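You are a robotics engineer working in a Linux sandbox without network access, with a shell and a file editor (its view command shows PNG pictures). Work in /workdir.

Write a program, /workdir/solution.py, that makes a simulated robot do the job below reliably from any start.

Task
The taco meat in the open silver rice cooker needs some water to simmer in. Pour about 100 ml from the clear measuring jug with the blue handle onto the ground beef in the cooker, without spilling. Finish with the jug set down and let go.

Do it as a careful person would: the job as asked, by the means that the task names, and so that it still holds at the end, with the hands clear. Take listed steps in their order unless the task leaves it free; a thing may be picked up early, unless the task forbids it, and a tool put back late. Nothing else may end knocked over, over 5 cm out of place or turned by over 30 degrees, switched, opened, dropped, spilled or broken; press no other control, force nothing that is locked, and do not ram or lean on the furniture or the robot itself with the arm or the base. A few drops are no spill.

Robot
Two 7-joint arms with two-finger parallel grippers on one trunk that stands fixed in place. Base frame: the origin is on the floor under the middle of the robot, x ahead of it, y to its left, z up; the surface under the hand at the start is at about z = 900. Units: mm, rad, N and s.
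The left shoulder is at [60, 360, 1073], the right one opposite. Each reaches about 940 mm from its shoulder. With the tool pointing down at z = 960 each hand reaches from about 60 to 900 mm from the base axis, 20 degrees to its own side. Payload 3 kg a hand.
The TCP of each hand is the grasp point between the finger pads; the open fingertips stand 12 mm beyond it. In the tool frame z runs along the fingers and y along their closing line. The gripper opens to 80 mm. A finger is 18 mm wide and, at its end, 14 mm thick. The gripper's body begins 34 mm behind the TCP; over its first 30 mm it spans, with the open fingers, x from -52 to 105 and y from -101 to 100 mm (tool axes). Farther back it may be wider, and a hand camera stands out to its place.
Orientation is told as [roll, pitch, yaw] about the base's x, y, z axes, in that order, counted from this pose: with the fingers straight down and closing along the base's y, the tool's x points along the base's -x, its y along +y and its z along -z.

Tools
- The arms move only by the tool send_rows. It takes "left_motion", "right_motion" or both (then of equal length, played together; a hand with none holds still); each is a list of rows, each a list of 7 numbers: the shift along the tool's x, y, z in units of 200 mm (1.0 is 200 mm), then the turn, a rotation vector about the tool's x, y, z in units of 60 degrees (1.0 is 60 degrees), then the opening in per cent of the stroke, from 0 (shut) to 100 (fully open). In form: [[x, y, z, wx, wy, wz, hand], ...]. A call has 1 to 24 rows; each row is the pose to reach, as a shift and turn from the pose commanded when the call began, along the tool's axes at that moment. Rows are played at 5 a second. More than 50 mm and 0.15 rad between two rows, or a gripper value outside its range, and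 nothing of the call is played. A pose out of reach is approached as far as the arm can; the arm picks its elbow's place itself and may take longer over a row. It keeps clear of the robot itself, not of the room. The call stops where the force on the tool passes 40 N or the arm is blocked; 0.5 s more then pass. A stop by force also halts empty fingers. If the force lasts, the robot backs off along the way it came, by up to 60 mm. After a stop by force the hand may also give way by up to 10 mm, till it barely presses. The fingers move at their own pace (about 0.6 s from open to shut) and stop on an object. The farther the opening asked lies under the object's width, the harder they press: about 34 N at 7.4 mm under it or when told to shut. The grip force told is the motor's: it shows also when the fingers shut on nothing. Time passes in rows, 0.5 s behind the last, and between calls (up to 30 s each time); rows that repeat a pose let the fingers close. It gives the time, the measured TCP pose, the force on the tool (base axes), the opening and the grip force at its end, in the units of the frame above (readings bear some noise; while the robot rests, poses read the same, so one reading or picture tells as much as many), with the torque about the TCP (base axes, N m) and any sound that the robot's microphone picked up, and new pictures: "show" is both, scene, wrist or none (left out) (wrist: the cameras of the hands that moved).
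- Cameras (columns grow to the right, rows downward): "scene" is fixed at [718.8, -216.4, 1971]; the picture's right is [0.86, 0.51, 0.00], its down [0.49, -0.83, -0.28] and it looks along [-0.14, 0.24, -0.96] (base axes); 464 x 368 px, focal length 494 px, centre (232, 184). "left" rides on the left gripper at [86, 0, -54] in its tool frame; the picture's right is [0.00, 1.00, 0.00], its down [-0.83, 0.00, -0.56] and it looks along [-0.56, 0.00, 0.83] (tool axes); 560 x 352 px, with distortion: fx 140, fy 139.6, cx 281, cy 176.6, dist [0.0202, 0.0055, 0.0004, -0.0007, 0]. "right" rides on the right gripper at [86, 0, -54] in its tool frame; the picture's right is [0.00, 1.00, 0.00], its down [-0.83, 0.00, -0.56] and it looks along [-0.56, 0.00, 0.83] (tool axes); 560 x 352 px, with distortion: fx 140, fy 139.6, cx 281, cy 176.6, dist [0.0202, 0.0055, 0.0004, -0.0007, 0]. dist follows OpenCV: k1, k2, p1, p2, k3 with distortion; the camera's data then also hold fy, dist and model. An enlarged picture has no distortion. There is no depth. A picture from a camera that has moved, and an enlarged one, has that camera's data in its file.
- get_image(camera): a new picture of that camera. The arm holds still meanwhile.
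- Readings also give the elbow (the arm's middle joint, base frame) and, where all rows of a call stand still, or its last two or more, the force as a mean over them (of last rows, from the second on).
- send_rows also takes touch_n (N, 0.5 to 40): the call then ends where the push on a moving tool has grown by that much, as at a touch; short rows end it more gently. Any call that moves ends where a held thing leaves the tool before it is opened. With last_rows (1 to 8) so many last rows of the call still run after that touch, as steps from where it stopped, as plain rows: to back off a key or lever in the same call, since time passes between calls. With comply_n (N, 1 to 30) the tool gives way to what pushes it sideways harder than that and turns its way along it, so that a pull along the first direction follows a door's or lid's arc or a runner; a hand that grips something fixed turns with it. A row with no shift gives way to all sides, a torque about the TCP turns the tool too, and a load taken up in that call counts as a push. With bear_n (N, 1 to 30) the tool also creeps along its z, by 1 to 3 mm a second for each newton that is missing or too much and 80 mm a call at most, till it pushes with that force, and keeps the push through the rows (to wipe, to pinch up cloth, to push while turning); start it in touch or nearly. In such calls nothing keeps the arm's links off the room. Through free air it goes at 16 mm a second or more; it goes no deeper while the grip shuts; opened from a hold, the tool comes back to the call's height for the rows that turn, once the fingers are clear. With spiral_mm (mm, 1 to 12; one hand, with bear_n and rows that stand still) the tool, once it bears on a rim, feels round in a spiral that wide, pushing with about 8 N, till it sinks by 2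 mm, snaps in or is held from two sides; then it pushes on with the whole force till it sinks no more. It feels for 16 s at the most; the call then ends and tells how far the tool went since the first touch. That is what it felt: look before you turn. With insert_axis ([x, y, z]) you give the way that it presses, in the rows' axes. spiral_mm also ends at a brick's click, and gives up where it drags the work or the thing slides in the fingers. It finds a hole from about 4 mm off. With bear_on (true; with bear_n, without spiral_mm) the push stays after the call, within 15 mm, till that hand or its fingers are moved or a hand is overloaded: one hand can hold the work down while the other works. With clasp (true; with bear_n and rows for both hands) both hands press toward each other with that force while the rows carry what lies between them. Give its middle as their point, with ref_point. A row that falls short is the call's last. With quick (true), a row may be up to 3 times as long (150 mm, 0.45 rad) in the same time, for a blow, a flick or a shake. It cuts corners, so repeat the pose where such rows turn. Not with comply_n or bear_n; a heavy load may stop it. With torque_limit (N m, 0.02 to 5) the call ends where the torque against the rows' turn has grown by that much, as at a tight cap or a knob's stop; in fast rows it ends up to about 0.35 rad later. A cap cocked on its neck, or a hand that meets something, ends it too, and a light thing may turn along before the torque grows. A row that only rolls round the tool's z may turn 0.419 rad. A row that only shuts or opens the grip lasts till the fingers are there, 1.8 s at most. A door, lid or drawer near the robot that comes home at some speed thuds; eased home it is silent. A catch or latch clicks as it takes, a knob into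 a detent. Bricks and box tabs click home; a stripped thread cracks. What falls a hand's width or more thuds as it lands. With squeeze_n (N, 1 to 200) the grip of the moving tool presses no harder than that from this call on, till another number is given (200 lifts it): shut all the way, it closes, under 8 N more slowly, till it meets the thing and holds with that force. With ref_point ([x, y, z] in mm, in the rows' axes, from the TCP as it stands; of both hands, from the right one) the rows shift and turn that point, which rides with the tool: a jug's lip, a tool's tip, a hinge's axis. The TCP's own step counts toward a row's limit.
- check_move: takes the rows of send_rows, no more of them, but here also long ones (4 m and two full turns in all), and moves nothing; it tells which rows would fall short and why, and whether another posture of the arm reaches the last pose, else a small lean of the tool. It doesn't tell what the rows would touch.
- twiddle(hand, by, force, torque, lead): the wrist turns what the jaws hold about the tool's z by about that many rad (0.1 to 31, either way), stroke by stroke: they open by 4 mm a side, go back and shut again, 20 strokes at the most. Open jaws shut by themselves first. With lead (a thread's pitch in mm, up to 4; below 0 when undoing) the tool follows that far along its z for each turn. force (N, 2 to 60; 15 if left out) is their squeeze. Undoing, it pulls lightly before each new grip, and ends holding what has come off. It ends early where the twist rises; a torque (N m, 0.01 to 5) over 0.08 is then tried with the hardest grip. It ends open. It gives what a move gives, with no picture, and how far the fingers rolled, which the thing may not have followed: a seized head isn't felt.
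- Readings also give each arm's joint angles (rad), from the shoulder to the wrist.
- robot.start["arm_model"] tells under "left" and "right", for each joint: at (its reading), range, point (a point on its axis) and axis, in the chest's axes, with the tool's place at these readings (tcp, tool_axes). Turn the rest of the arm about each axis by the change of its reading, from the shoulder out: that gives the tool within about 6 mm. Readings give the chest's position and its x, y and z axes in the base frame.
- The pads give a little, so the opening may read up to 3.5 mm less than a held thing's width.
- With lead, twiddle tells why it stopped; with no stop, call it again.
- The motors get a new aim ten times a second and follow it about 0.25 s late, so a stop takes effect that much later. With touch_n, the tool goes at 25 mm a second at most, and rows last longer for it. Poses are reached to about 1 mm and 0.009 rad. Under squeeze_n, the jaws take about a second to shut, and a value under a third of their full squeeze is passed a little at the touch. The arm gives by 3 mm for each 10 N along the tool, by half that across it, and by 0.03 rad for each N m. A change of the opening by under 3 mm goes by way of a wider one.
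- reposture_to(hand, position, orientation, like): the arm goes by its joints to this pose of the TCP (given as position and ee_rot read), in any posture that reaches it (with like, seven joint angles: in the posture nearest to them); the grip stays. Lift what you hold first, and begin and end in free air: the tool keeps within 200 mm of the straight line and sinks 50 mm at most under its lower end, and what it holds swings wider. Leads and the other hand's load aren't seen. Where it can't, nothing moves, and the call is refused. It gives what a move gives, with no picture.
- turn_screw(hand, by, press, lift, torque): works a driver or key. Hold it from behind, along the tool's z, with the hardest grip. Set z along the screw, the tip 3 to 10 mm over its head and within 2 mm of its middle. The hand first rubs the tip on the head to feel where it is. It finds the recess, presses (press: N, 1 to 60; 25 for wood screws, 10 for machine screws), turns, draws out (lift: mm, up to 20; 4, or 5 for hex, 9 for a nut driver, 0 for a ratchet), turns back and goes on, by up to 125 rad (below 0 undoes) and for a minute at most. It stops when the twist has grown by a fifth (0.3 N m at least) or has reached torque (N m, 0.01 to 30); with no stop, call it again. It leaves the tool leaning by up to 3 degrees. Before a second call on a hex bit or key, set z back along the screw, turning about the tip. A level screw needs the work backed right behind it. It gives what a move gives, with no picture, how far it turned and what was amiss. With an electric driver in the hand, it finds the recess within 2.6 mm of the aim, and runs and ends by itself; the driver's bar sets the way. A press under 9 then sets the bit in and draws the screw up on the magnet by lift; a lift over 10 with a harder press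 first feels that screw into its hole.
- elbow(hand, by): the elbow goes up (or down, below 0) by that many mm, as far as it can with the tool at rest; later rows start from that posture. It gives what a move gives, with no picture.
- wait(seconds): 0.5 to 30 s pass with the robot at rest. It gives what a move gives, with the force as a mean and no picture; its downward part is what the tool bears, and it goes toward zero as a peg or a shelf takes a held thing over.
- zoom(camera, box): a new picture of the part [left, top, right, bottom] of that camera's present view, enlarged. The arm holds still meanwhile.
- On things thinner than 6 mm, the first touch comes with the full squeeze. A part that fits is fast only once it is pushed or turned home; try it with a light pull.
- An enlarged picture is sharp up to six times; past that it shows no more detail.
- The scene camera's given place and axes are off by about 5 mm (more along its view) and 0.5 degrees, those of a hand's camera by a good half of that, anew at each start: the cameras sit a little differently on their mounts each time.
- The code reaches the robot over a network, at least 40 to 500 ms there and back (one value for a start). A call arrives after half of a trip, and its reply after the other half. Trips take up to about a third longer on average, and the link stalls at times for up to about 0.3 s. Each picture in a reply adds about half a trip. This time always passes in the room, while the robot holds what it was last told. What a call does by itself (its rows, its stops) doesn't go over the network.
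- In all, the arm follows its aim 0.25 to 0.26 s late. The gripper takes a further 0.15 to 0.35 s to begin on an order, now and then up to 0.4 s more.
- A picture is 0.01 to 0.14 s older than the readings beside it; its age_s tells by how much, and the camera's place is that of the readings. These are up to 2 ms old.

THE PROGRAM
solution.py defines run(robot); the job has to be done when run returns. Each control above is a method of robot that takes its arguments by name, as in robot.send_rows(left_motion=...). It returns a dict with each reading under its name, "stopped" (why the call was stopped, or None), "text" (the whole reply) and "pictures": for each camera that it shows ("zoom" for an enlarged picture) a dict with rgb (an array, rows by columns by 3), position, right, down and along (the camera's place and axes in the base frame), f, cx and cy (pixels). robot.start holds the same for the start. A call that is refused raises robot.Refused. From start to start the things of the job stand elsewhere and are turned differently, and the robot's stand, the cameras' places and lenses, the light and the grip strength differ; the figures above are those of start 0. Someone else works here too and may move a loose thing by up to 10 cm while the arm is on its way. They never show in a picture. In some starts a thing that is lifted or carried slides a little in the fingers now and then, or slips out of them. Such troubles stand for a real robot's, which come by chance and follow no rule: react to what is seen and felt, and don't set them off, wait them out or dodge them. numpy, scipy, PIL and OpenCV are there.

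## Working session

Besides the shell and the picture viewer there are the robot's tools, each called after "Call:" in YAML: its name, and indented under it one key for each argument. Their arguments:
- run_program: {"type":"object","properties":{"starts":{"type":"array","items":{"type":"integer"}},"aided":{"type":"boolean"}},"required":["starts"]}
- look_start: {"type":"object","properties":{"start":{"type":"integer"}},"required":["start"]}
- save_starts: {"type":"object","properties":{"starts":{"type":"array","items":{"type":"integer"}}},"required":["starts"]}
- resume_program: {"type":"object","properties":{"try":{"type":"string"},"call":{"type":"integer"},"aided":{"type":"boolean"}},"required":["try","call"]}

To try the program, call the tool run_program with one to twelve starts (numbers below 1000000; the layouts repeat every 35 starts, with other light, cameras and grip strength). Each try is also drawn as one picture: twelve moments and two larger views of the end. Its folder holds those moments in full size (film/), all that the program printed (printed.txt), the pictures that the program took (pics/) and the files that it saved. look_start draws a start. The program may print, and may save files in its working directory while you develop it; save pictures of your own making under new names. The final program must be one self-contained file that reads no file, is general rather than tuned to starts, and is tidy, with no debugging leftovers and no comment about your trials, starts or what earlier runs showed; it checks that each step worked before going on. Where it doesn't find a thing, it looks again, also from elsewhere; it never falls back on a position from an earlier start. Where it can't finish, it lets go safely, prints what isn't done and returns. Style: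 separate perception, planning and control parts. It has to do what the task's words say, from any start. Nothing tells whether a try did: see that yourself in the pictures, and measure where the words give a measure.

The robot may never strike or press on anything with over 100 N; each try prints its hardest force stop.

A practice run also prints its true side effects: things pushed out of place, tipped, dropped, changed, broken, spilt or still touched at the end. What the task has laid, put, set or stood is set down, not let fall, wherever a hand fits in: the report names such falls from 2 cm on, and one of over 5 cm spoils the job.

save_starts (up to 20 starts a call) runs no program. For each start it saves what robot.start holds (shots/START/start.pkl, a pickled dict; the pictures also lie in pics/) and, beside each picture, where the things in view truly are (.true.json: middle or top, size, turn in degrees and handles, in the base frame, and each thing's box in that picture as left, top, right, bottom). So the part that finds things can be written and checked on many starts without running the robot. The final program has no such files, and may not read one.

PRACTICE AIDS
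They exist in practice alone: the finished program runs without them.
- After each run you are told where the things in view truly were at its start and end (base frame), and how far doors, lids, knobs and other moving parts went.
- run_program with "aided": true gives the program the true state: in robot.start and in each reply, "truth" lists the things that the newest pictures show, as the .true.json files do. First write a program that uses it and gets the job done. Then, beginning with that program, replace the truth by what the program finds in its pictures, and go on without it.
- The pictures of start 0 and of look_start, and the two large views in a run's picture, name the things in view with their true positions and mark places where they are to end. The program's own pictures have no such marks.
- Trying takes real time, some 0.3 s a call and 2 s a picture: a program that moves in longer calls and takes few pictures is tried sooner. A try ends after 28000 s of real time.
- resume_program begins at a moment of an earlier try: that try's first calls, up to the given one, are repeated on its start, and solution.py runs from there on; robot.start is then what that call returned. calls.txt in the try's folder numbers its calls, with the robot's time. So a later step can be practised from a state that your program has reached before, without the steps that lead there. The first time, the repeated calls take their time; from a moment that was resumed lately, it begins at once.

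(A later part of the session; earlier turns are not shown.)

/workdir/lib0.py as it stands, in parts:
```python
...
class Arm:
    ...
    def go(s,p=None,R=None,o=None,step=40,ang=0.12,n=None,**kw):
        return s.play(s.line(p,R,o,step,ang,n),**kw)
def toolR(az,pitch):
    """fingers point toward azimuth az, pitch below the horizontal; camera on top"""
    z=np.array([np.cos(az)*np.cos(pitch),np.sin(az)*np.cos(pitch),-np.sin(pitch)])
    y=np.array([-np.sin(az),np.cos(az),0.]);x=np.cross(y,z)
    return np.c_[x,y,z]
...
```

View /workdir/v/b.png

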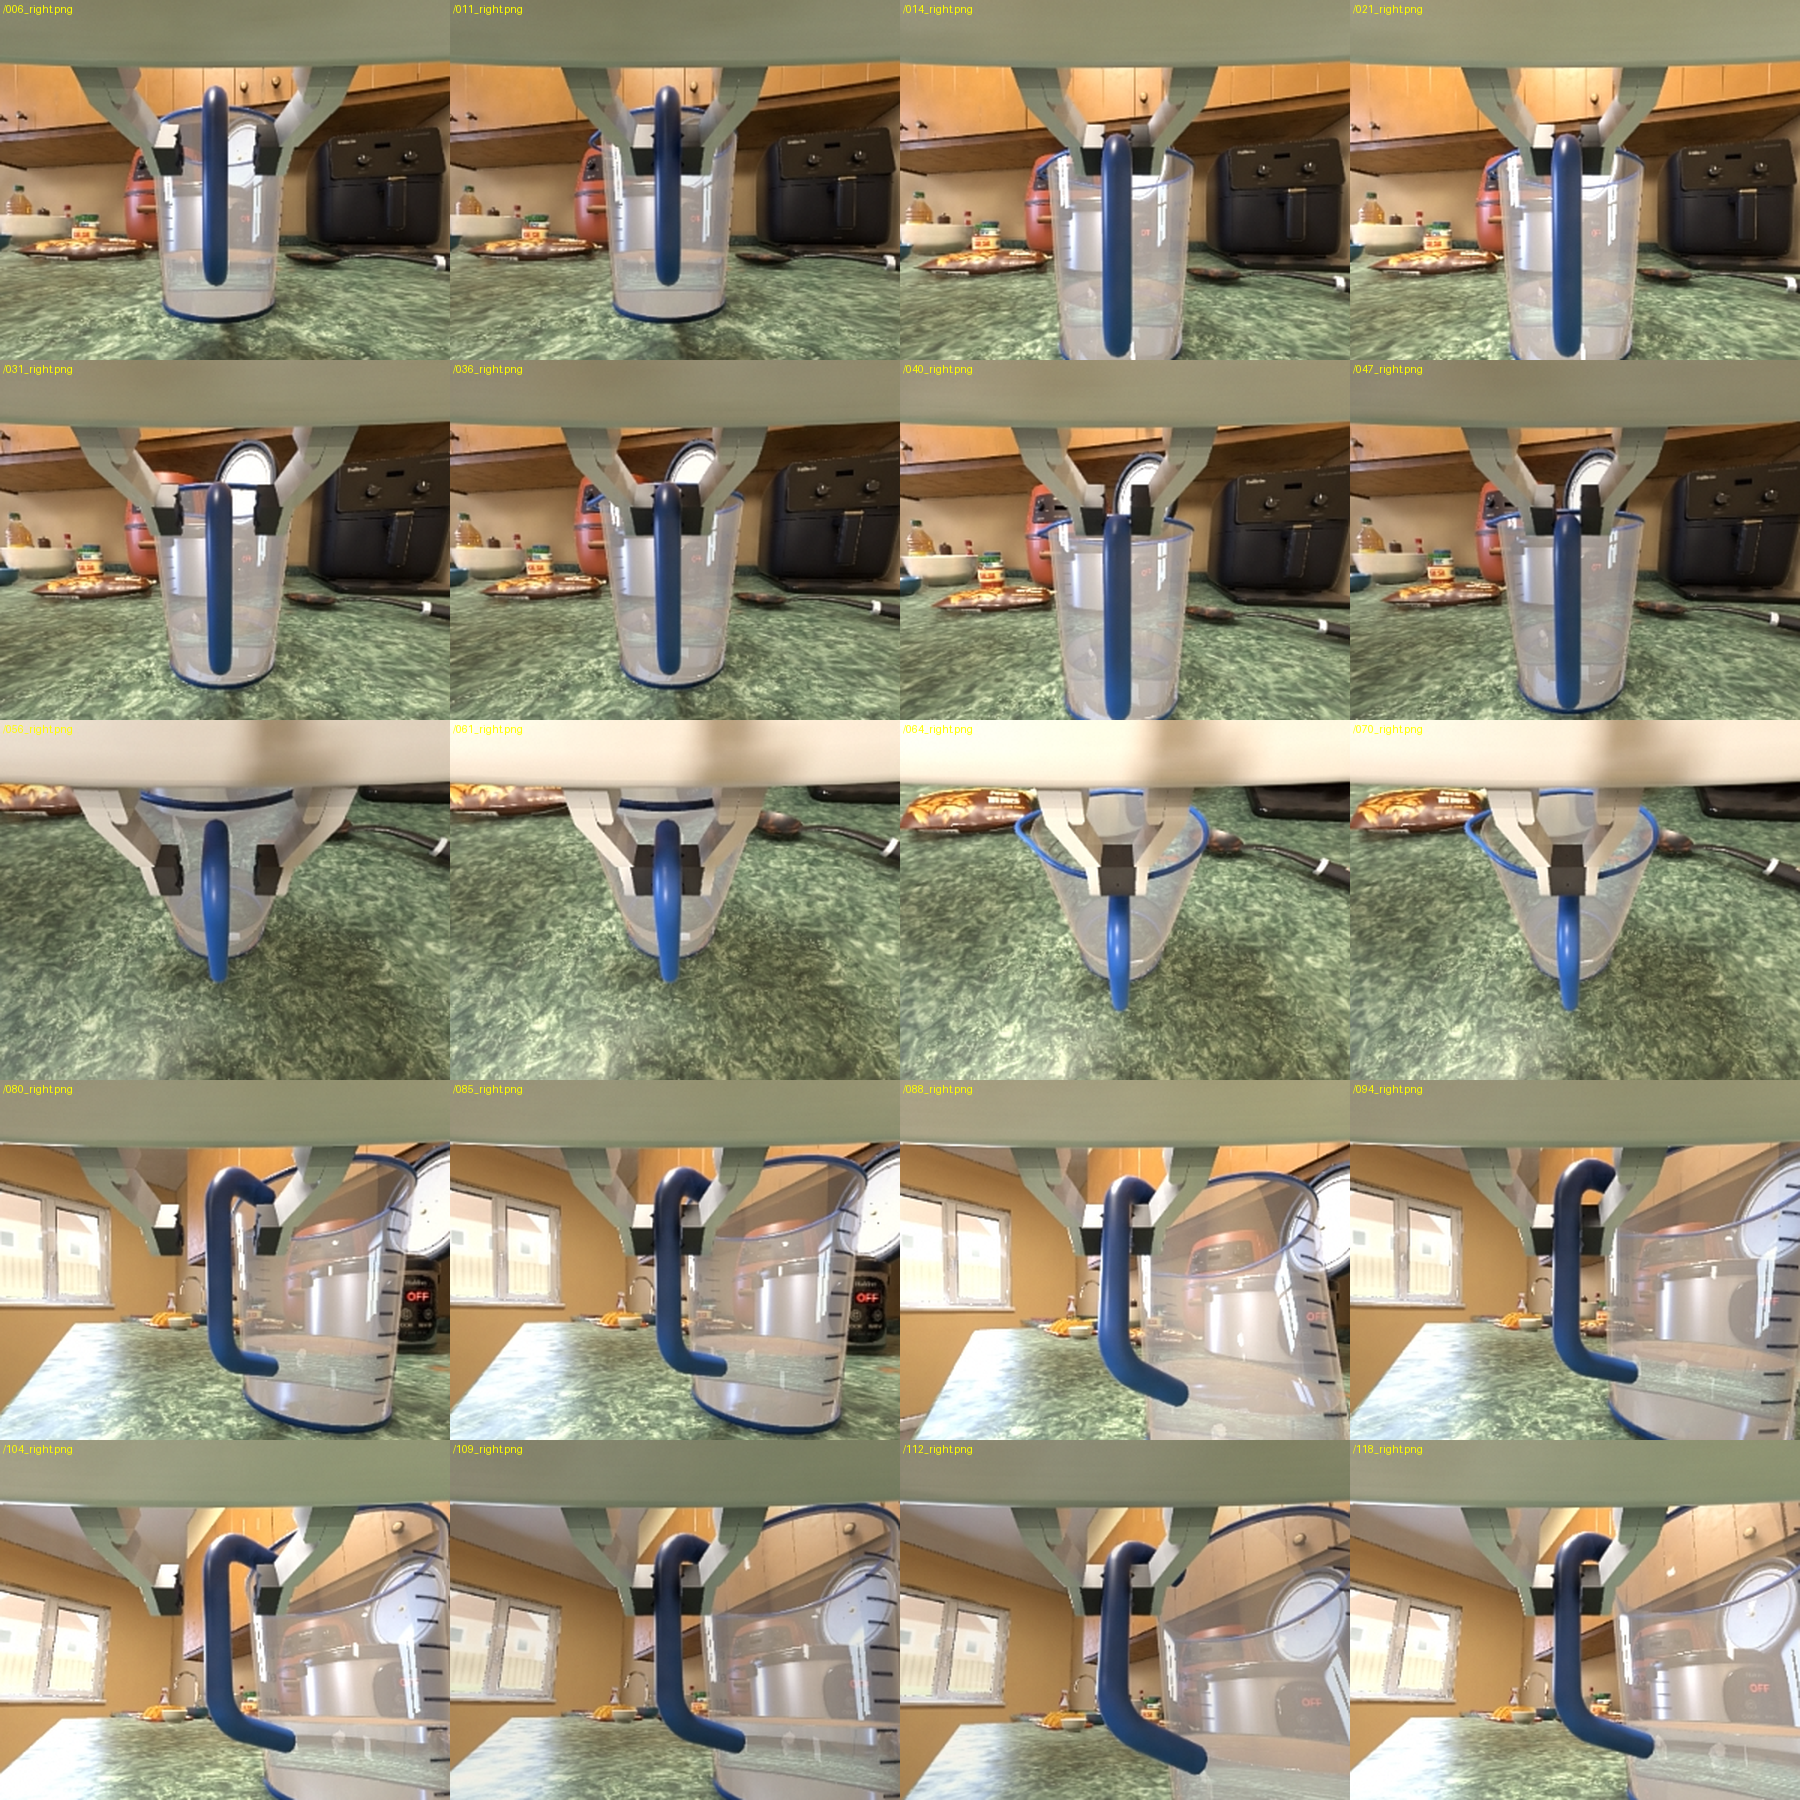

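```bash
cd /workdir; pip list 2>/dev/null | head -40; cat lib0.py kin.py > solution.py; cat >> solution.py <<'E'
def jug(robot,rep=None):
    rep=rep or robot.get_image(camera='scene')
    T={t['name']:t for t in rep['truth']}
    return T.get('measuring jug')
def show(tag,robot,side,g=None):
    rep=robot.wait(seconds=2)
    j=jug(robot,robot.get_image(camera=side)) or jug(robot)
    yaw=np.radians(j['yaw']);e=np.array([np.cos(yaw),np.sin(yaw),0]);n=np.cross([0,0,1],e)
    M=np.array(rep[side+'_moment']);F=np.array(rep[side+'_mean force'])
    print(tag,'Fe %.2f Fn %.2f Fz %.2f'%(F@e,F@n,F[2]),'Me %.2f Mn %.2f Mz %.2f'%(M@e,M@n,M[2]),'gap',rep[side+'_finger_gap'],rep[side+'_gripper_force'],'p',rep[side+'_position'],'H',j['handles'][0],j['yaw'],'tilt',j['tilt'],j['foot_top_z'])
def run(robot):
    side='right'
    A=Arm(robot,side)
    for al,be,h,r in [(35,0,100,99),(25,60,105,99)]:
        j=jug(robot); 
        yaw=np.radians(j['yaw']);e=np.array([np.cos(yaw),np.sin(yaw),0])
        hb=np.array(j['handles'][0]);ax=hb-99*e;ax[2]=900
        g=ax+r*e+[0,0,h]
        R=toolR(yaw+np.pi+np.radians(be),np.radians(al))
        pre=g-R[:,2]*70
        A.go(pre+[0,0,60],R,45)
        A.go(pre,R,45)
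        A.go(g,R,step=10,touch_n=8)
        show(f'{al,be,h,r} at',robot,side)
        A.go(o=0);A.go(o=0,n=2)
        show(' shut',robot,side)
        for dz in [2,4,7,10,15,20,30,45]:
            A.go(g+[0,0,dz],step=5)
            show(f' +{dz}',robot,side)
        A.go(g+[0,0,2],step=5,touch_n=7)
        show(' down',robot,side)
        A.go(o=45);
        A.go(pre,step=15)
        A.go(pre+[0,0,60])
E
```

```text
(no output)
```

Call:
run_program:
  starts: [2,42]
  aided: true

```text
start 2: the program ran to its end; ended at 126 s after 80 calls; force stops 0; side effects: none; picture: runs/006_start2/film.png
truly, at the start (base frame, mm): measuring jug middle [465.0, 48.0, 973.0], turned -161.0 degrees; inner pot middle [775.0, 18.0, 998.0], turned -124.0 degrees; lid release button middle [685.0, 80.0, 1028.0], slid to -0.0 (shut 0.0, open 4.0)
truly, at the end (base frame, mm): measuring jug middle [468.0, 32.0, 973.0], turned -167.0 degrees; inner pot middle [775.0, 18.0, 998.0], turned -124.0 degrees; lid release button middle [685.0, 80.0, 1028.0], slid to -0.0 (shut 0.0, open 4.0); rice cooker middle [780.0, 14.0, 982.0], turned -124.0 degrees; cooking spoon middle [655.0, -315.0, 915.0], turned 68.0 degrees; potato wedge bag middle [708.0, 271.0, 920.0]
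truly, parts that move: lid release button slides from 0 (shut) to 4 (open) mm: -0 at the start, -0 to -0 on the way, -0 at the end; cook button slides from 0 (shut) to 2 (open) mm: -0 at the start, -0 to -0 on the way, -0 at the end
2 Fn -0.10 Fz -3.12 Me 0.00 Mn -0.24 Mz 0.02 gap 12.1 27.3 p [394.4, 23.6, 1029.0] H [393.0, 23.0, 1018.0] -161.0 tilt 13 [897.0, 1075.0]
 +45 Fe 0.66 Fn 0.40 Fz -1.29 Me 0.05 Mn -0.08 Mz -0.03 gap 12.1 26.9 p [394.0, 23.3, 1044.8] H [392.0, 23.0, 1034.0] -161.0 tilt 21 [896.0, 1090.0]
 down Fe 0.87 Fn 0.29 Fz 0.23 Me -0.00 Mn 0.17 Mz -0.01 gap 12.1 26.9 p [394.0, 22.6, 1003.0] H [395.0, 23.0, 991.0] -161.0 tilt 1 [900.0, 1049.0]
(25, 60, 105, 99) at Fe -0.03 Fn 0.07 Fz 0.05 Me -0.02 Mn 0.02 Mz 0.02 gap 36.1 0.1 p [394.7, 22.2, 1004.7] H [394.0, 22.0, 988.0] -161.0 tilt 0 [900.0, 1045.0]
 shut Fe -0.58 Fn -0.02 Fz 1.30 Me 0.21 Mn 0.38 Mz -0.02 gap 12.2 27.3 p [394.7, 22.2, 1005.2] H [395.0, 22.0, 989.0] -161.0 tilt 0 [900.0, 1046.0]
 +2 Fe 1.17 Fn -0.08 Fz 1.30 Me 0.18 Mn 0.25 Mz 0.00 gap 12.1 27.2 p [394.4, 21.9, 1007.2] H [394.0, 22.0, 991.0] -162.0 tilt 1 [899.0, 1049.0]
 +4 Fe 0.07 Fn 0.21 Fz -0.94 Me 0.08 Mn 0.06 Mz 0.00 gap 12.3 26.5 p [393.7, 21.6, 1009.1] H [393.0, 22.0, 992.0] -162.0 tilt 2 [899.0, 1051.0]
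 +7 Fe -0.58 Fn 0.32 Fz -2.66 Me 0.06 Mn -0.11 Mz -0.05 gap 12.3 27.3 p [394.1, 21.8, 1010.8] H [393.0, 22.0, 994.0] -162.0 tilt 3 [898.0, 1053.0]
 +10 Fe 0.11 Fn -0.08 Fz -3.64 Me -0.04 Mn -0.28 Mz 0.01 gap 12.3 27.3 p [393.9, 22.6, 1013.7] H [392.0, 22.0, 997.0] -162.0 tilt 4 [899.0, 1055.0]
 +15 Fe -0.15 Fn 0.05 Fz -3.88 Me -0.04 Mn -0.27 Mz 0.00 gap 12.1 27.0 p [393.8, 22.8, 1018.7] H [392.0, 21.0, 1002.0] -166.0 tilt 6 [896.0, 1063.0]
 +20 Fe -0.03 Fn 0.09 Fz -4.68 Me -0.01 Mn -0.39 Mz -0.02 gap 12.4 27.8 p [394.0, 22.6, 1023.8] H [392.0, 21.0, 1007.0] -168.0 tilt 8 [897.0, 1070.0]
 +30 Fe 0.04 Fn -0.03 Fz -4.44 Me 0.02 Mn -0.43 Mz 0.01 gap 12.4 27.2 p [393.7, 21.6, 1034.8] H [392.0, 20.0, 1018.0] -168.0 tilt 8 [908.0, 1081.0]
 +45 Fe -0.06 Fn -0.02 Fz -4.60 Me 0.00 Mn -0.38 Mz 0.01 gap 12.4 27.0 p [393.9, 22.0, 1049.4] H [392.0, 20.0, 1033.0] -168.0 tilt 9 [922.0, 1096.0]
STOP stopped in row 9 (right hand): the force on the tool changed by as much as was asked; the commanded pose now lies on the row's line, as far along as the tool got
 down Fe -0.31 Fn -0.16 Fz -0.61 Me -0.11 Mn 0.17 Mz 0.02 gap 12.3 27.5 p [394.5, 21.9, 1010.6] H [394.0, 22.0, 994.0] -172.0 tilt 3 [899.0, 1053.0]
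STOP stopped in row 5 (right hand): the arm was blocked (forearm on something outside); the commanded pose is now the measured one
STOP stopped in row 2 (right hand): the arm was blocked (forearm on something outside); the commanded pose is now the measured one

start 42: the program ran to its end; ended at 122 s after 80 calls; force stops 0; side effects: none; picture: runs/006_start42/film.png
truly, at the start (base frame, mm): measuring jug middle [556.0, -137.0, 973.0], turned -168.0 degrees; inner pot middle [875.0, -32.0, 998.0], turned -125.0 degrees; black air fryer plug middle [640.0, -638.0, 1062.0], turned 180.0 degrees
truly, at the end (base frame, mm): measuring jug middle [570.0, -135.0, 973.0], turned -177.0 degrees; inner pot middle [875.0, -32.0, 998.0], turned -125.0 degrees; cook button middle [810.0, -121.0, 963.0], slid to -0.0 (shut 0.0, open 2.0); lid release button middle [785.0, 30.0, 1028.0], slid to -0.0 (shut 0.0, open 4.0); cooking spoon middle [755.0, -365.0, 915.0], turned 68.0 degrees; rice cooker middle [880.0, -36.0, 982.0], turned -125.0 degrees
truly, parts that move: lid release button slides from 0 (shut) to 4 (open) mm: -0 at the start, -0 to -0 on the way, -0 at the end; cook button slides from 0 (shut) to 2 (open) mm: -0 at the start, -0 to -0 on the way, -0 at the end
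e 0.01 Fn 0.13 Fz 0.10 Me -0.02 Mn -0.03 Mz -0.05 gap 36.2 0.0 p [448.5, -167.8, 1083.8] H [479.0, -153.0, 988.0] -170.0 tilt 0 [900.0, 1045.0]
 shut Fe -0.11 Fn 0.02 Fz 0.04 Me -0.02 Mn 0.00 Mz 0.00 gap 0.1 22.2 p [448.5, -167.8, 1083.8] H [479.0, -153.0, 988.0] -170.0 tilt 0 [900.0, 1045.0]
STOP stopped in row 3 (right hand): the arm was blocked; the commanded pose is now the measured one
 +2 Fe -0.01 Fn -0.05 Fz -0.06 Me 0.03 Mn -0.02 Mz 0.01 gap 0.1 22.7 p [449.9, -166.8, 1078.1] H [479.0, -153.0, 988.0] -170.0 tilt 0 [900.0, 1045.0]
STOP stopped in row 2 (right hand): the arm was blocked (forearm on something outside); the commanded pose is now the measured one
 +4 Fe 0.04 Fn -0.11 Fz 0.06 Me -0.00 Mn -0.02 Mz -0.01 gap 0.1 21.7 p [451.1, -166.9, 1076.6] H [479.0, -153.0, 988.0] -170.0 tilt 0 [900.0, 1045.0]
STOP stopped in row 2 (right hand): the arm was blocked (forearm on something outside); the commanded pose is now the measured one
 +7 Fe 0.14 Fn -0.11 Fz 0.05 Me 0.01 Mn 0.03 Mz -0.02 gap 0.1 22.0 p [451.3, -166.2, 1074.5] H [479.0, -153.0, 988.0] -170.0 tilt 0 [900.0, 1045.0]
STOP stopped in row 2 (right hand): the arm was blocked; the commanded pose is now the measured one
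 +10 Fe 0.19 Fn -0.11 Fz -0.17 Me 0.01 Mn -0.04 Mz -0.02 gap 0.1 22.3 p [452.7, -165.8, 1072.3] H [479.0, -153.0, 988.0] -170.0 tilt 0 [900.0, 1045.0]
 +15 Fe 0.91 Fn 0.38 Fz 0.17 Me -0.03 Mn -0.06 Mz 0.01 gap 0.1 22.0 p [478.3, -152.8, 1019.8] H [494.0, -140.0, 988.0] -177.0 tilt 0 [900.0, 1045.0]
 +20 Fe -0.14 Fn 0.11 Fz 0.04 Me 0.04 Mn 0.05 Mz 0.01 gap 0.1 22.3 p [478.7, -153.3, 1024.8] H [494.0, -140.0, 988.0] -177.0 tilt 0 [900.0, 1045.0]
 +30 Fe -0.13 Fn 0.01 Fz -0.10 Me 0.03 Mn 0.03 Mz 0.02 gap 0.1 21.9 p [478.8, -152.8, 1035.1] H [494.0, -140.0, 988.0] -177.0 tilt 0 [900.0, 1045.0]
 +45 Fe -0.14 Fn 0.11 Fz -0.05 Me 0.00 Mn 0.00 Mz 0.02 gap 0.1 21.7 p [478.9, -153.2, 1050.1] H [494.0, -140.0, 988.0] -177.0 tilt 0 [900.0, 1045.0]
STOP stopped in row 8 (right hand): the force on the tool changed by as much as was asked; the commanded pose now lies on the row's line, as far along as the tool got
 down Fe -0.12 Fn 0.02 Fz -0.08 Me -0.01 Mn 0.00 Mz -0.02 gap 0.1 22.0 p [478.5, -153.0, 1019.9] H [495.0, -139.0, 988.0] -177.0 tilt 0 [900.0, 1045.0]
STOP stopped in row 3 (right hand): the arm was blocked (forearm on something outside); the commanded pose is now the measured one
STOP stopped in row 2 (right hand): the arm was blocked; the commanded pose is now the measured one
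```

```bash
cd /workdir; cut -c1-200 runs/006_start2/printed.txt | head -12; echo; cut -c1-200 runs/006_start42/printed.txt | head -16
```

```text
(35, 0, 100, 99) at Fe 0.14 Fn -0.13 Fz -0.05 Me -0.01 Mn 0.01 Mz -0.02 gap 36.3 0.1 p [393.4, 23.6, 999.5] H [394.0, 23.0, 988.0] -161.0 tilt 0 [900.0, 1045.0]
 shut Fe 0.01 Fn -0.32 Fz 0.14 Me 0.07 Mn 0.01 Mz 0.03 gap 12.3 27.2 p [393.4, 23.6, 999.5] H [394.0, 24.0, 988.0] -161.0 tilt 0 [900.0, 1045.0]
 +2 Fe -0.15 Fn 0.07 Fz -3.11 Me -0.01 Mn -0.23 Mz -0.02 gap 12.3 26.9 p [393.8, 23.5, 1001.0] H [394.0, 24.0, 989.0] -162.0 tilt 0 [900.0, 1047.0]
 +4 Fe -0.36 Fn 0.36 Fz -3.42 Me 0.02 Mn -0.20 Mz -0.01 gap 12.3 27.1 p [394.3, 23.5, 1003.0] H [395.0, 24.0, 991.0] -161.0 tilt 1 [900.0, 1049.0]
 +7 Fe -0.38 Fn -0.09 Fz -3.39 Me 0.01 Mn -0.22 Mz -0.01 gap 12.3 26.9 p [394.2, 23.7, 1005.2] H [395.0, 24.0, 994.0] -161.0 tilt 2 [900.0, 1051.0]
 +10 Fe 0.23 Fn -0.10 Fz -2.87 Me -0.02 Mn -0.21 Mz -0.01 gap 12.2 26.9 p [394.4, 23.8, 1008.4] H [395.0, 24.0, 997.0] -161.0 tilt 4 [899.0, 1055.0]
 +15 Fe 0.13 Fn 0.13 Fz -2.66 Me 0.02 Mn -0.22 Mz 0.01 gap 12.3 27.0 p [394.0, 23.8, 1013.7] H [394.0, 24.0, 1002.0] -161.0 tilt 6 [899.0, 1060.0]
 +20 Fe 0.01 Fn -0.00 Fz -3.37 Me -0.00 Mn -0.25 Mz 0.01 gap 12.3 27.3 p [394.2, 23.7, 1018.3] H [394.0, 24.0, 1007.0] -161.0 tilt 8 [898.0, 1065.0]
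 +30 Fe -0.12 Fn -0.10 Fz -3.12 Me 0.00 Mn -0.24 Mz 0.02 gap 12.1 27.3 p [394.4, 23.6, 1029.0] H [393.0, 23.0, 1018.0] -161.0 tilt 13 [897.0, 1075.0]
 +45 Fe 0.66 Fn 0.40 Fz -1.29 Me 0.05 Mn -0.08 Mz -0.03 gap 12.1 26.9 p [394.0, 23.3, 1044.8] H [392.0, 23.0, 1034.0] -161.0 tilt 21 [896.0, 1090.0]
 down Fe 0.87 Fn 0.29 Fz 0.23 Me -0.00 Mn 0.17 Mz -0.01 gap 12.1 26.9 p [394.0, 22.6, 1003.0] H [395.0, 23.0, 991.0] -161.0 tilt 1 [900.0, 1049.0]
(25, 60, 105, 99) at Fe -0.03 Fn 0.07 Fz 0.05 Me -0.02 Mn 0.02 Mz 0.02 gap 36.1 0.1 p [394.7, 22.2, 1004.7] H [394.0, 22.0, 988.0] -161.0 tilt 0 [900.0, 1045.0]

(35, 0, 100, 99) at Fe -0.03 Fn -0.09 Fz -0.05 Me 0.00 Mn 0.01 Mz 0.01 gap 35.9 0.0 p [482.9, -151.3, 1001.1] H [482.0, -153.0, 988.0] -168.0 tilt 0 [900.0, 1045.0]
 shut Fe -0.07 Fn -0.36 Fz 0.20 Me 0.04 Mn -0.04 Mz 0.10 gap 12.1 29.3 p [482.9, -151.3, 1001.1] H [482.0, -151.0, 988.0] -169.0 tilt 0 [900.0, 1045.0]
 +2 Fe 0.07 Fn -0.17 Fz -2.80 Me 0.01 Mn -0.24 Mz 0.04 gap 12.1 29.9 p [483.4, -151.2, 1002.4] H [482.0, -151.0, 989.0] -169.0 tilt 0 [900.0, 1046.0]
 +4 Fe -0.05 Fn -0.12 Fz -3.81 Me -0.03 Mn -0.31 Mz 0.05 gap 12.1 30.4 p [483.8, -151.4, 1004.4] H [482.0, -152.0, 991.0] -169.0 tilt 1 [900.0, 1048.0]
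 +7 Fe -0.09 Fn -0.23 Fz -3.35 Me -0.03 Mn -0.25 Mz 0.01 gap 12.2 30.4 p [483.5, -151.5, 1007.9] H [482.0, -152.0, 995.0] -169.0 tilt 3 [899.0, 1052.0]
 +10 Fe -0.17 Fn -0.09 Fz -3.63 Me 0.02 Mn -0.24 Mz 0.04 gap 12.2 29.8 p [483.7, -151.2, 1010.6] H [482.0, -152.0, 997.0] -169.0 tilt 4 [899.0, 1055.0]
 +15 Fe 0.11 Fn 0.06 Fz -3.46 Me 0.06 Mn -0.21 Mz -0.03 gap 12.2 29.9 p [483.9, -151.0, 1015.3] H [482.0, -152.0, 1002.0] -169.0 tilt 6 [899.0, 1060.0]
 +20 Fe -0.06 Fn -0.07 Fz -3.44 Me -0.03 Mn -0.24 Mz 0.07 gap 12.1 30.2 p [484.1, -151.0, 1020.4] H [482.0, -152.0, 1007.0] -169.0 tilt 8 [898.0, 1065.0]
 +30 Fe 0.04 Fn -0.02 Fz -3.28 Me -0.01 Mn -0.19 Mz 0.00 gap 12.1 30.1 p [483.6, -151.8, 1031.1] H [480.0, -152.0, 1018.0] -169.0 tilt 13 [897.0, 1076.0]
 +45 Fe 0.94 Fn -0.51 Fz 1.72 Me -0.11 Mn 0.14 Mz 0.08 gap 12.1 29.9 p [482.5, -153.1, 1045.9] H [477.0, -154.0, 1033.0] -169.0 tilt 20 [896.0, 1090.0]
 down Fe 0.96 Fn 0.04 Fz 0.86 Me 0.05 Mn 0.28 Mz -0.02 gap 12.4 30.2 p [480.7, -153.1, 1003.9] H [480.0, -153.0, 991.0] -170.0 tilt 1 [900.0, 1048.0]
STOP stopped in row 7 (right hand): the arm was blocked (forearm on something outside); the commanded pose is now the measured one
STOP stopped in row 2 (right hand): the arm was blocked (forearm on something outside); the commanded pose is now the measured one
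STOP stopped in row 2 (right hand): the arm was blocked (forearm on something outside); the commanded pose is now the measured one
(25, 60, 105, 99) at Fe 0.01 Fn 0.13 Fz 0.10 Me -0.02 Mn -0.03 Mz -0.05 gap 36.2 0.0 p [448.5, -167.8, 1083.8] H [479.0, -153.0, 988.0] -170.0 tilt 0 [900.0, 1045.0]
 shut Fe -0.11 Fn 0.02 Fz 0.04 Me -0.02 Mn 0.00 Mz 0.00 gap 0.1 22.2 p [448.5, -167.8, 1083.8] H [479.0, -153.0, 988.0] -170.0 tilt 0 [900.0, 1045.0]
```

```bash
cd /workdir; sed -i 's/for al,be,h,r in \[(35,0,100,99),(25,60,105,99)\]/for al,be,h,r in [(35,0,100,99),(45,0,100,99),(45,0,125,93),(60,0,131,74)]/; s/for dz in \[2,4,7,10,15,20,30,45\]/for dz in [2,5,10,20,30,45,60]/' solution.py; grep -n "for al\|for dz" solution.py
```

```text
107:    for al,be,h,r in [(35,0,100,99),(45,0,100,99),(45,0,125,93),(60,0,131,74)]:
120:        for dz in [2,5,10,20,30,45,60]:
```

Call:
run_program:
  starts: [7,42]
  aided: true

```text
start 7: the program ran to its end; ended at 212 s after 148 calls; force stops 0; side effects: none; picture: runs/007_start7/film.png
truly, at the start (base frame, mm): measuring jug middle [556.0, -137.0, 973.0], turned -168.0 degrees; inner pot middle [875.0, -32.0, 998.0], turned -124.0 degrees
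truly, at the end (base frame, mm): measuring jug middle [460.0, -158.0, 973.0], turned -165.0 degrees; inner pot middle [875.0, -32.0, 998.0], turned -124.0 degrees
truly, parts that move: lid release button slides from 0 (shut) to 4 (open) mm: -0 at the start, -0 to -0 on the way, -0 at the end; linen drawer slides from 0 (shut) to 340 (open) mm: 0 at the start, 0 to 0 on the way, 0 at the end
67.0]
 +30 Fe -0.01 Fn -0.18 Fz -2.73 Me -0.02 Mn -0.12 Mz -0.02 gap 12.3 29.2 p [429.2, -160.5, 1055.7] H [418.0, -163.0, 1020.0] -169.0 tilt 14 [897.0, 1077.0]
 +45 Fe 0.01 Fn -0.04 Fz -4.39 Me -0.03 Mn -0.30 Mz 0.00 gap 12.3 28.4 p [429.0, -160.2, 1069.5] H [415.0, -163.0, 1028.0] -169.0 tilt 18 [896.0, 1085.0]
 +60 Fe -0.04 Fn 0.02 Fz -4.38 Me -0.02 Mn -0.26 Mz 0.00 gap 12.3 28.6 p [429.6, -160.8, 1085.3] H [415.0, -163.0, 1044.0] -169.0 tilt 19 [910.0, 1101.0]
STOP stopped in row 6 (right hand): the force on the tool changed by as much as was asked; the commanded pose now lies on the row's line, as far along as the tool got
 down Fe -0.06 Fn -0.29 Fz -3.14 Me 0.01 Mn -0.19 Mz 0.01 gap 12.3 29.2 p [429.3, -160.3, 1070.5] H [414.0, -163.0, 1029.0] -169.0 tilt 18 [896.0, 1086.0]
(60, 0, 131, 74) at Fe -0.08 Fn -0.08 Fz 0.04 Me -0.02 Mn 0.02 Mz -0.03 gap 36.4 0.1 p [414.1, -163.2, 1031.2] H [390.0, -167.0, 988.0] -170.0 tilt 0 [900.0, 1045.0]
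 shut Fe 0.38 Fn -0.41 Fz -0.03 Me -0.10 Mn 0.02 Mz 0.04 gap 12.3 28.9 p [414.1, -163.1, 1031.2] H [390.0, -167.0, 988.0] -170.0 tilt 0 [900.0, 1045.0]
 +2 Fe -0.01 Fn -0.03 Fz -3.18 Me 0.03 Mn -0.19 Mz -0.02 gap 12.3 29.2 p [414.3, -163.2, 1032.1] H [390.0, -168.0, 989.0] -170.0 tilt 0 [900.0, 1047.0]
 +5 Fe -0.03 Fn -0.02 Fz -4.20 Me -0.02 Mn -0.25 Mz 0.05 gap 12.3 29.0 p [414.4, -163.2, 1035.0] H [389.0, -167.0, 993.0] -170.0 tilt 2 [899.0, 1050.0]
 +10 Fe -0.07 Fn -0.07 Fz -4.49 Me -0.01 Mn -0.29 Mz 0.00 gap 12.3 29.2 p [414.8, -163.6, 1041.5] H [389.0, -168.0, 999.0] -170.0 tilt 2 [906.0, 1056.0]
 +20 Fe 0.06 Fn 0.03 Fz -4.48 Me -0.02 Mn -0.32 Mz 0.00 gap 12.3 28.6 p [413.7, -163.1, 1051.7] H [388.0, -168.0, 1009.0] -170.0 tilt 2 [915.0, 1067.0]
 +30 Fe 0.04 Fn -0.04 Fz -4.39 Me -0.00 Mn -0.29 Mz -0.01 gap 12.3 29.5 p [414.0, -163.1, 1062.2] H [388.0, -168.0, 1020.0] -170.0 tilt 3 [925.0, 1078.0]
 +45 Fe -0.01 Fn -0.16 Fz -4.65 Me -0.00 Mn -0.29 Mz 0.00 gap 12.3 28.8 p [413.6, -163.8, 1076.2] H [387.0, -168.0, 1034.0] -170.0 tilt 3 [938.0, 1092.0]
 +60 Fe 0.00 Fn 0.00 Fz -4.63 Me 0.02 Mn -0.32 Mz 0.00 gap 12.3 29.5 p [413.1, -163.6, 1091.5] H [387.0, -168.0, 1050.0] -170.0 tilt 3 [953.0, 1107.0]
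STOP stopped in row 9 (right hand): the force on the tool changed by as much as was asked; the commanded pose now lies on the row's line, as far along as the tool got
 down Fe -0.28 Fn 0.07 Fz -3.06 Me -0.02 Mn -0.03 Mz 0.00 gap 12.3 28.9 p [414.5, -162.3, 1057.0] H [381.0, -169.0, 1020.0] -170.0 tilt 14 [897.0, 1078.0]

start 42: the program ran to its end; ended at 215 s after 148 calls; force stops 0; side effects: none; picture: runs/007_start42/film.png
truly, at the start (base frame, mm): measuring jug middle [556.0, -137.0, 973.0], turned -168.0 degrees; inner pot middle [875.0, -32.0, 998.0], turned -125.0 degrees; black air fryer plug middle [640.0, -638.0, 1062.0], turned 180.0 degrees
truly, at the end (base frame, mm): measuring jug middle [435.0, -149.0, 973.0], turned 172.0 degrees; inner pot middle [875.0, -32.0, 998.0], turned -125.0 degrees
truly, parts that move: lid release button slides from 0 (shut) to 4 (open) mm: -0 at the start, -0 to -0 on the way, -0 at the end; linen drawer slides from 0 (shut) to 340 (open) mm: 0 at the start, 0 to 0 on the way, 0 at the end; packet drawer slides from 0 (shut) to 340 (open) mm: 0 at the start, 0 to 0 on the way, 0 at the end
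.0, 997.0] -168.0 tilt 4 [899.0, 1055.0]
 +20 Fe 0.43 Fn -0.20 Fz -1.79 Me -0.01 Mn 0.01 Mz 0.00 gap 12.2 29.8 p [427.0, -166.1, 1044.9] H [416.0, -168.0, 1009.0] -167.0 tilt 9 [898.0, 1067.0]
 +30 Fe 0.10 Fn 0.01 Fz -3.13 Me -0.04 Mn -0.20 Mz 0.00 gap 11.9 30.1 p [427.1, -165.3, 1055.6] H [413.0, -169.0, 1021.0] -168.0 tilt 14 [897.0, 1079.0]
 +45 Fe 0.04 Fn -0.17 Fz -4.70 Me 0.02 Mn -0.23 Mz -0.01 gap 11.9 29.7 p [428.3, -166.4, 1069.1] H [410.0, -171.0, 1037.0] -168.0 tilt 22 [897.0, 1093.0]
 +60 Fe 0.06 Fn 0.02 Fz -4.51 Me -0.03 Mn -0.24 Mz 0.03 gap 11.9 30.2 p [428.5, -165.9, 1084.7] H [410.0, -170.0, 1052.0] -168.0 tilt 22 [912.0, 1108.0]
STOP stopped in row 4 (right hand): the force on the tool changed by as much as was asked; the commanded pose now lies on the row's line, as far along as the tool got
 down Fe -0.16 Fn -0.17 Fz -3.03 Me -0.03 Mn -0.04 Mz 0.02 gap 11.9 29.8 p [427.9, -166.5, 1074.4] H [408.0, -171.0, 1043.0] -168.0 tilt 26 [895.0, 1098.0]
(60, 0, 131, 74) at Fe 0.09 Fn 0.03 Fz -0.09 Me 0.01 Mn 0.02 Mz 0.01 gap 36.3 0.1 p [388.3, -142.5, 1030.6] H [363.0, -139.0, 988.0] 172.0 tilt 0 [900.0, 1045.0]
 shut Fe 0.01 Fn -0.15 Fz -0.03 Me -0.05 Mn -0.01 Mz 0.01 gap 12.1 30.1 p [388.3, -142.5, 1030.6] H [363.0, -139.0, 988.0] 172.0 tilt 0 [900.0, 1045.0]
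 +2 Fe 0.13 Fn 0.04 Fz -3.65 Me -0.02 Mn -0.23 Mz 0.02 gap 12.1 30.3 p [388.5, -142.7, 1031.5] H [363.0, -139.0, 989.0] 172.0 tilt 0 [900.0, 1047.0]
 +5 Fe -0.01 Fn -0.06 Fz -4.45 Me 0.01 Mn -0.30 Mz 0.00 gap 12.1 29.8 p [387.9, -142.4, 1034.6] H [362.0, -139.0, 992.0] 172.0 tilt 1 [902.0, 1050.0]
 +10 Fe -0.02 Fn -0.11 Fz -4.34 Me -0.01 Mn -0.30 Mz 0.03 gap 12.1 29.8 p [387.3, -142.9, 1040.9] H [361.0, -139.0, 998.0] 172.0 tilt 1 [908.0, 1056.0]
 +20 Fe -0.02 Fn -0.04 Fz -4.72 Me 0.00 Mn -0.30 Mz 0.00 gap 12.1 30.1 p [388.0, -142.5, 1050.3] H [362.0, -139.0, 1008.0] 172.0 tilt 1 [917.0, 1065.0]
 +30 Fe 0.06 Fn 0.02 Fz -4.58 Me 0.01 Mn -0.30 Mz 0.02 gap 12.1 30.3 p [387.8, -142.0, 1061.0] H [361.0, -138.0, 1019.0] 172.0 tilt 1 [928.0, 1076.0]
 +45 Fe -0.01 Fn -0.10 Fz -4.52 Me 0.02 Mn -0.32 Mz 0.01 gap 12.1 30.7 p [387.6, -141.8, 1075.4] H [361.0, -138.0, 1033.0] 172.0 tilt 1 [941.0, 1091.0]
 +60 Fe 0.02 Fn -0.13 Fz -4.79 Me 0.00 Mn -0.30 Mz -0.01 gap 12.1 29.9 p [388.6, -141.6, 1090.8] H [362.0, -138.0, 1049.0] 172.0 tilt 2 [957.0, 1106.0]
 down Fe -0.18 Fn -0.23 Fz -2.79 Me -0.00 Mn -0.05 Mz 0.04 gap 12.1 30.3 p [387.8, -141.4, 1033.8] H [361.0, -138.0, 992.0] 172.0 tilt 1 [900.0, 1049.0]
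```

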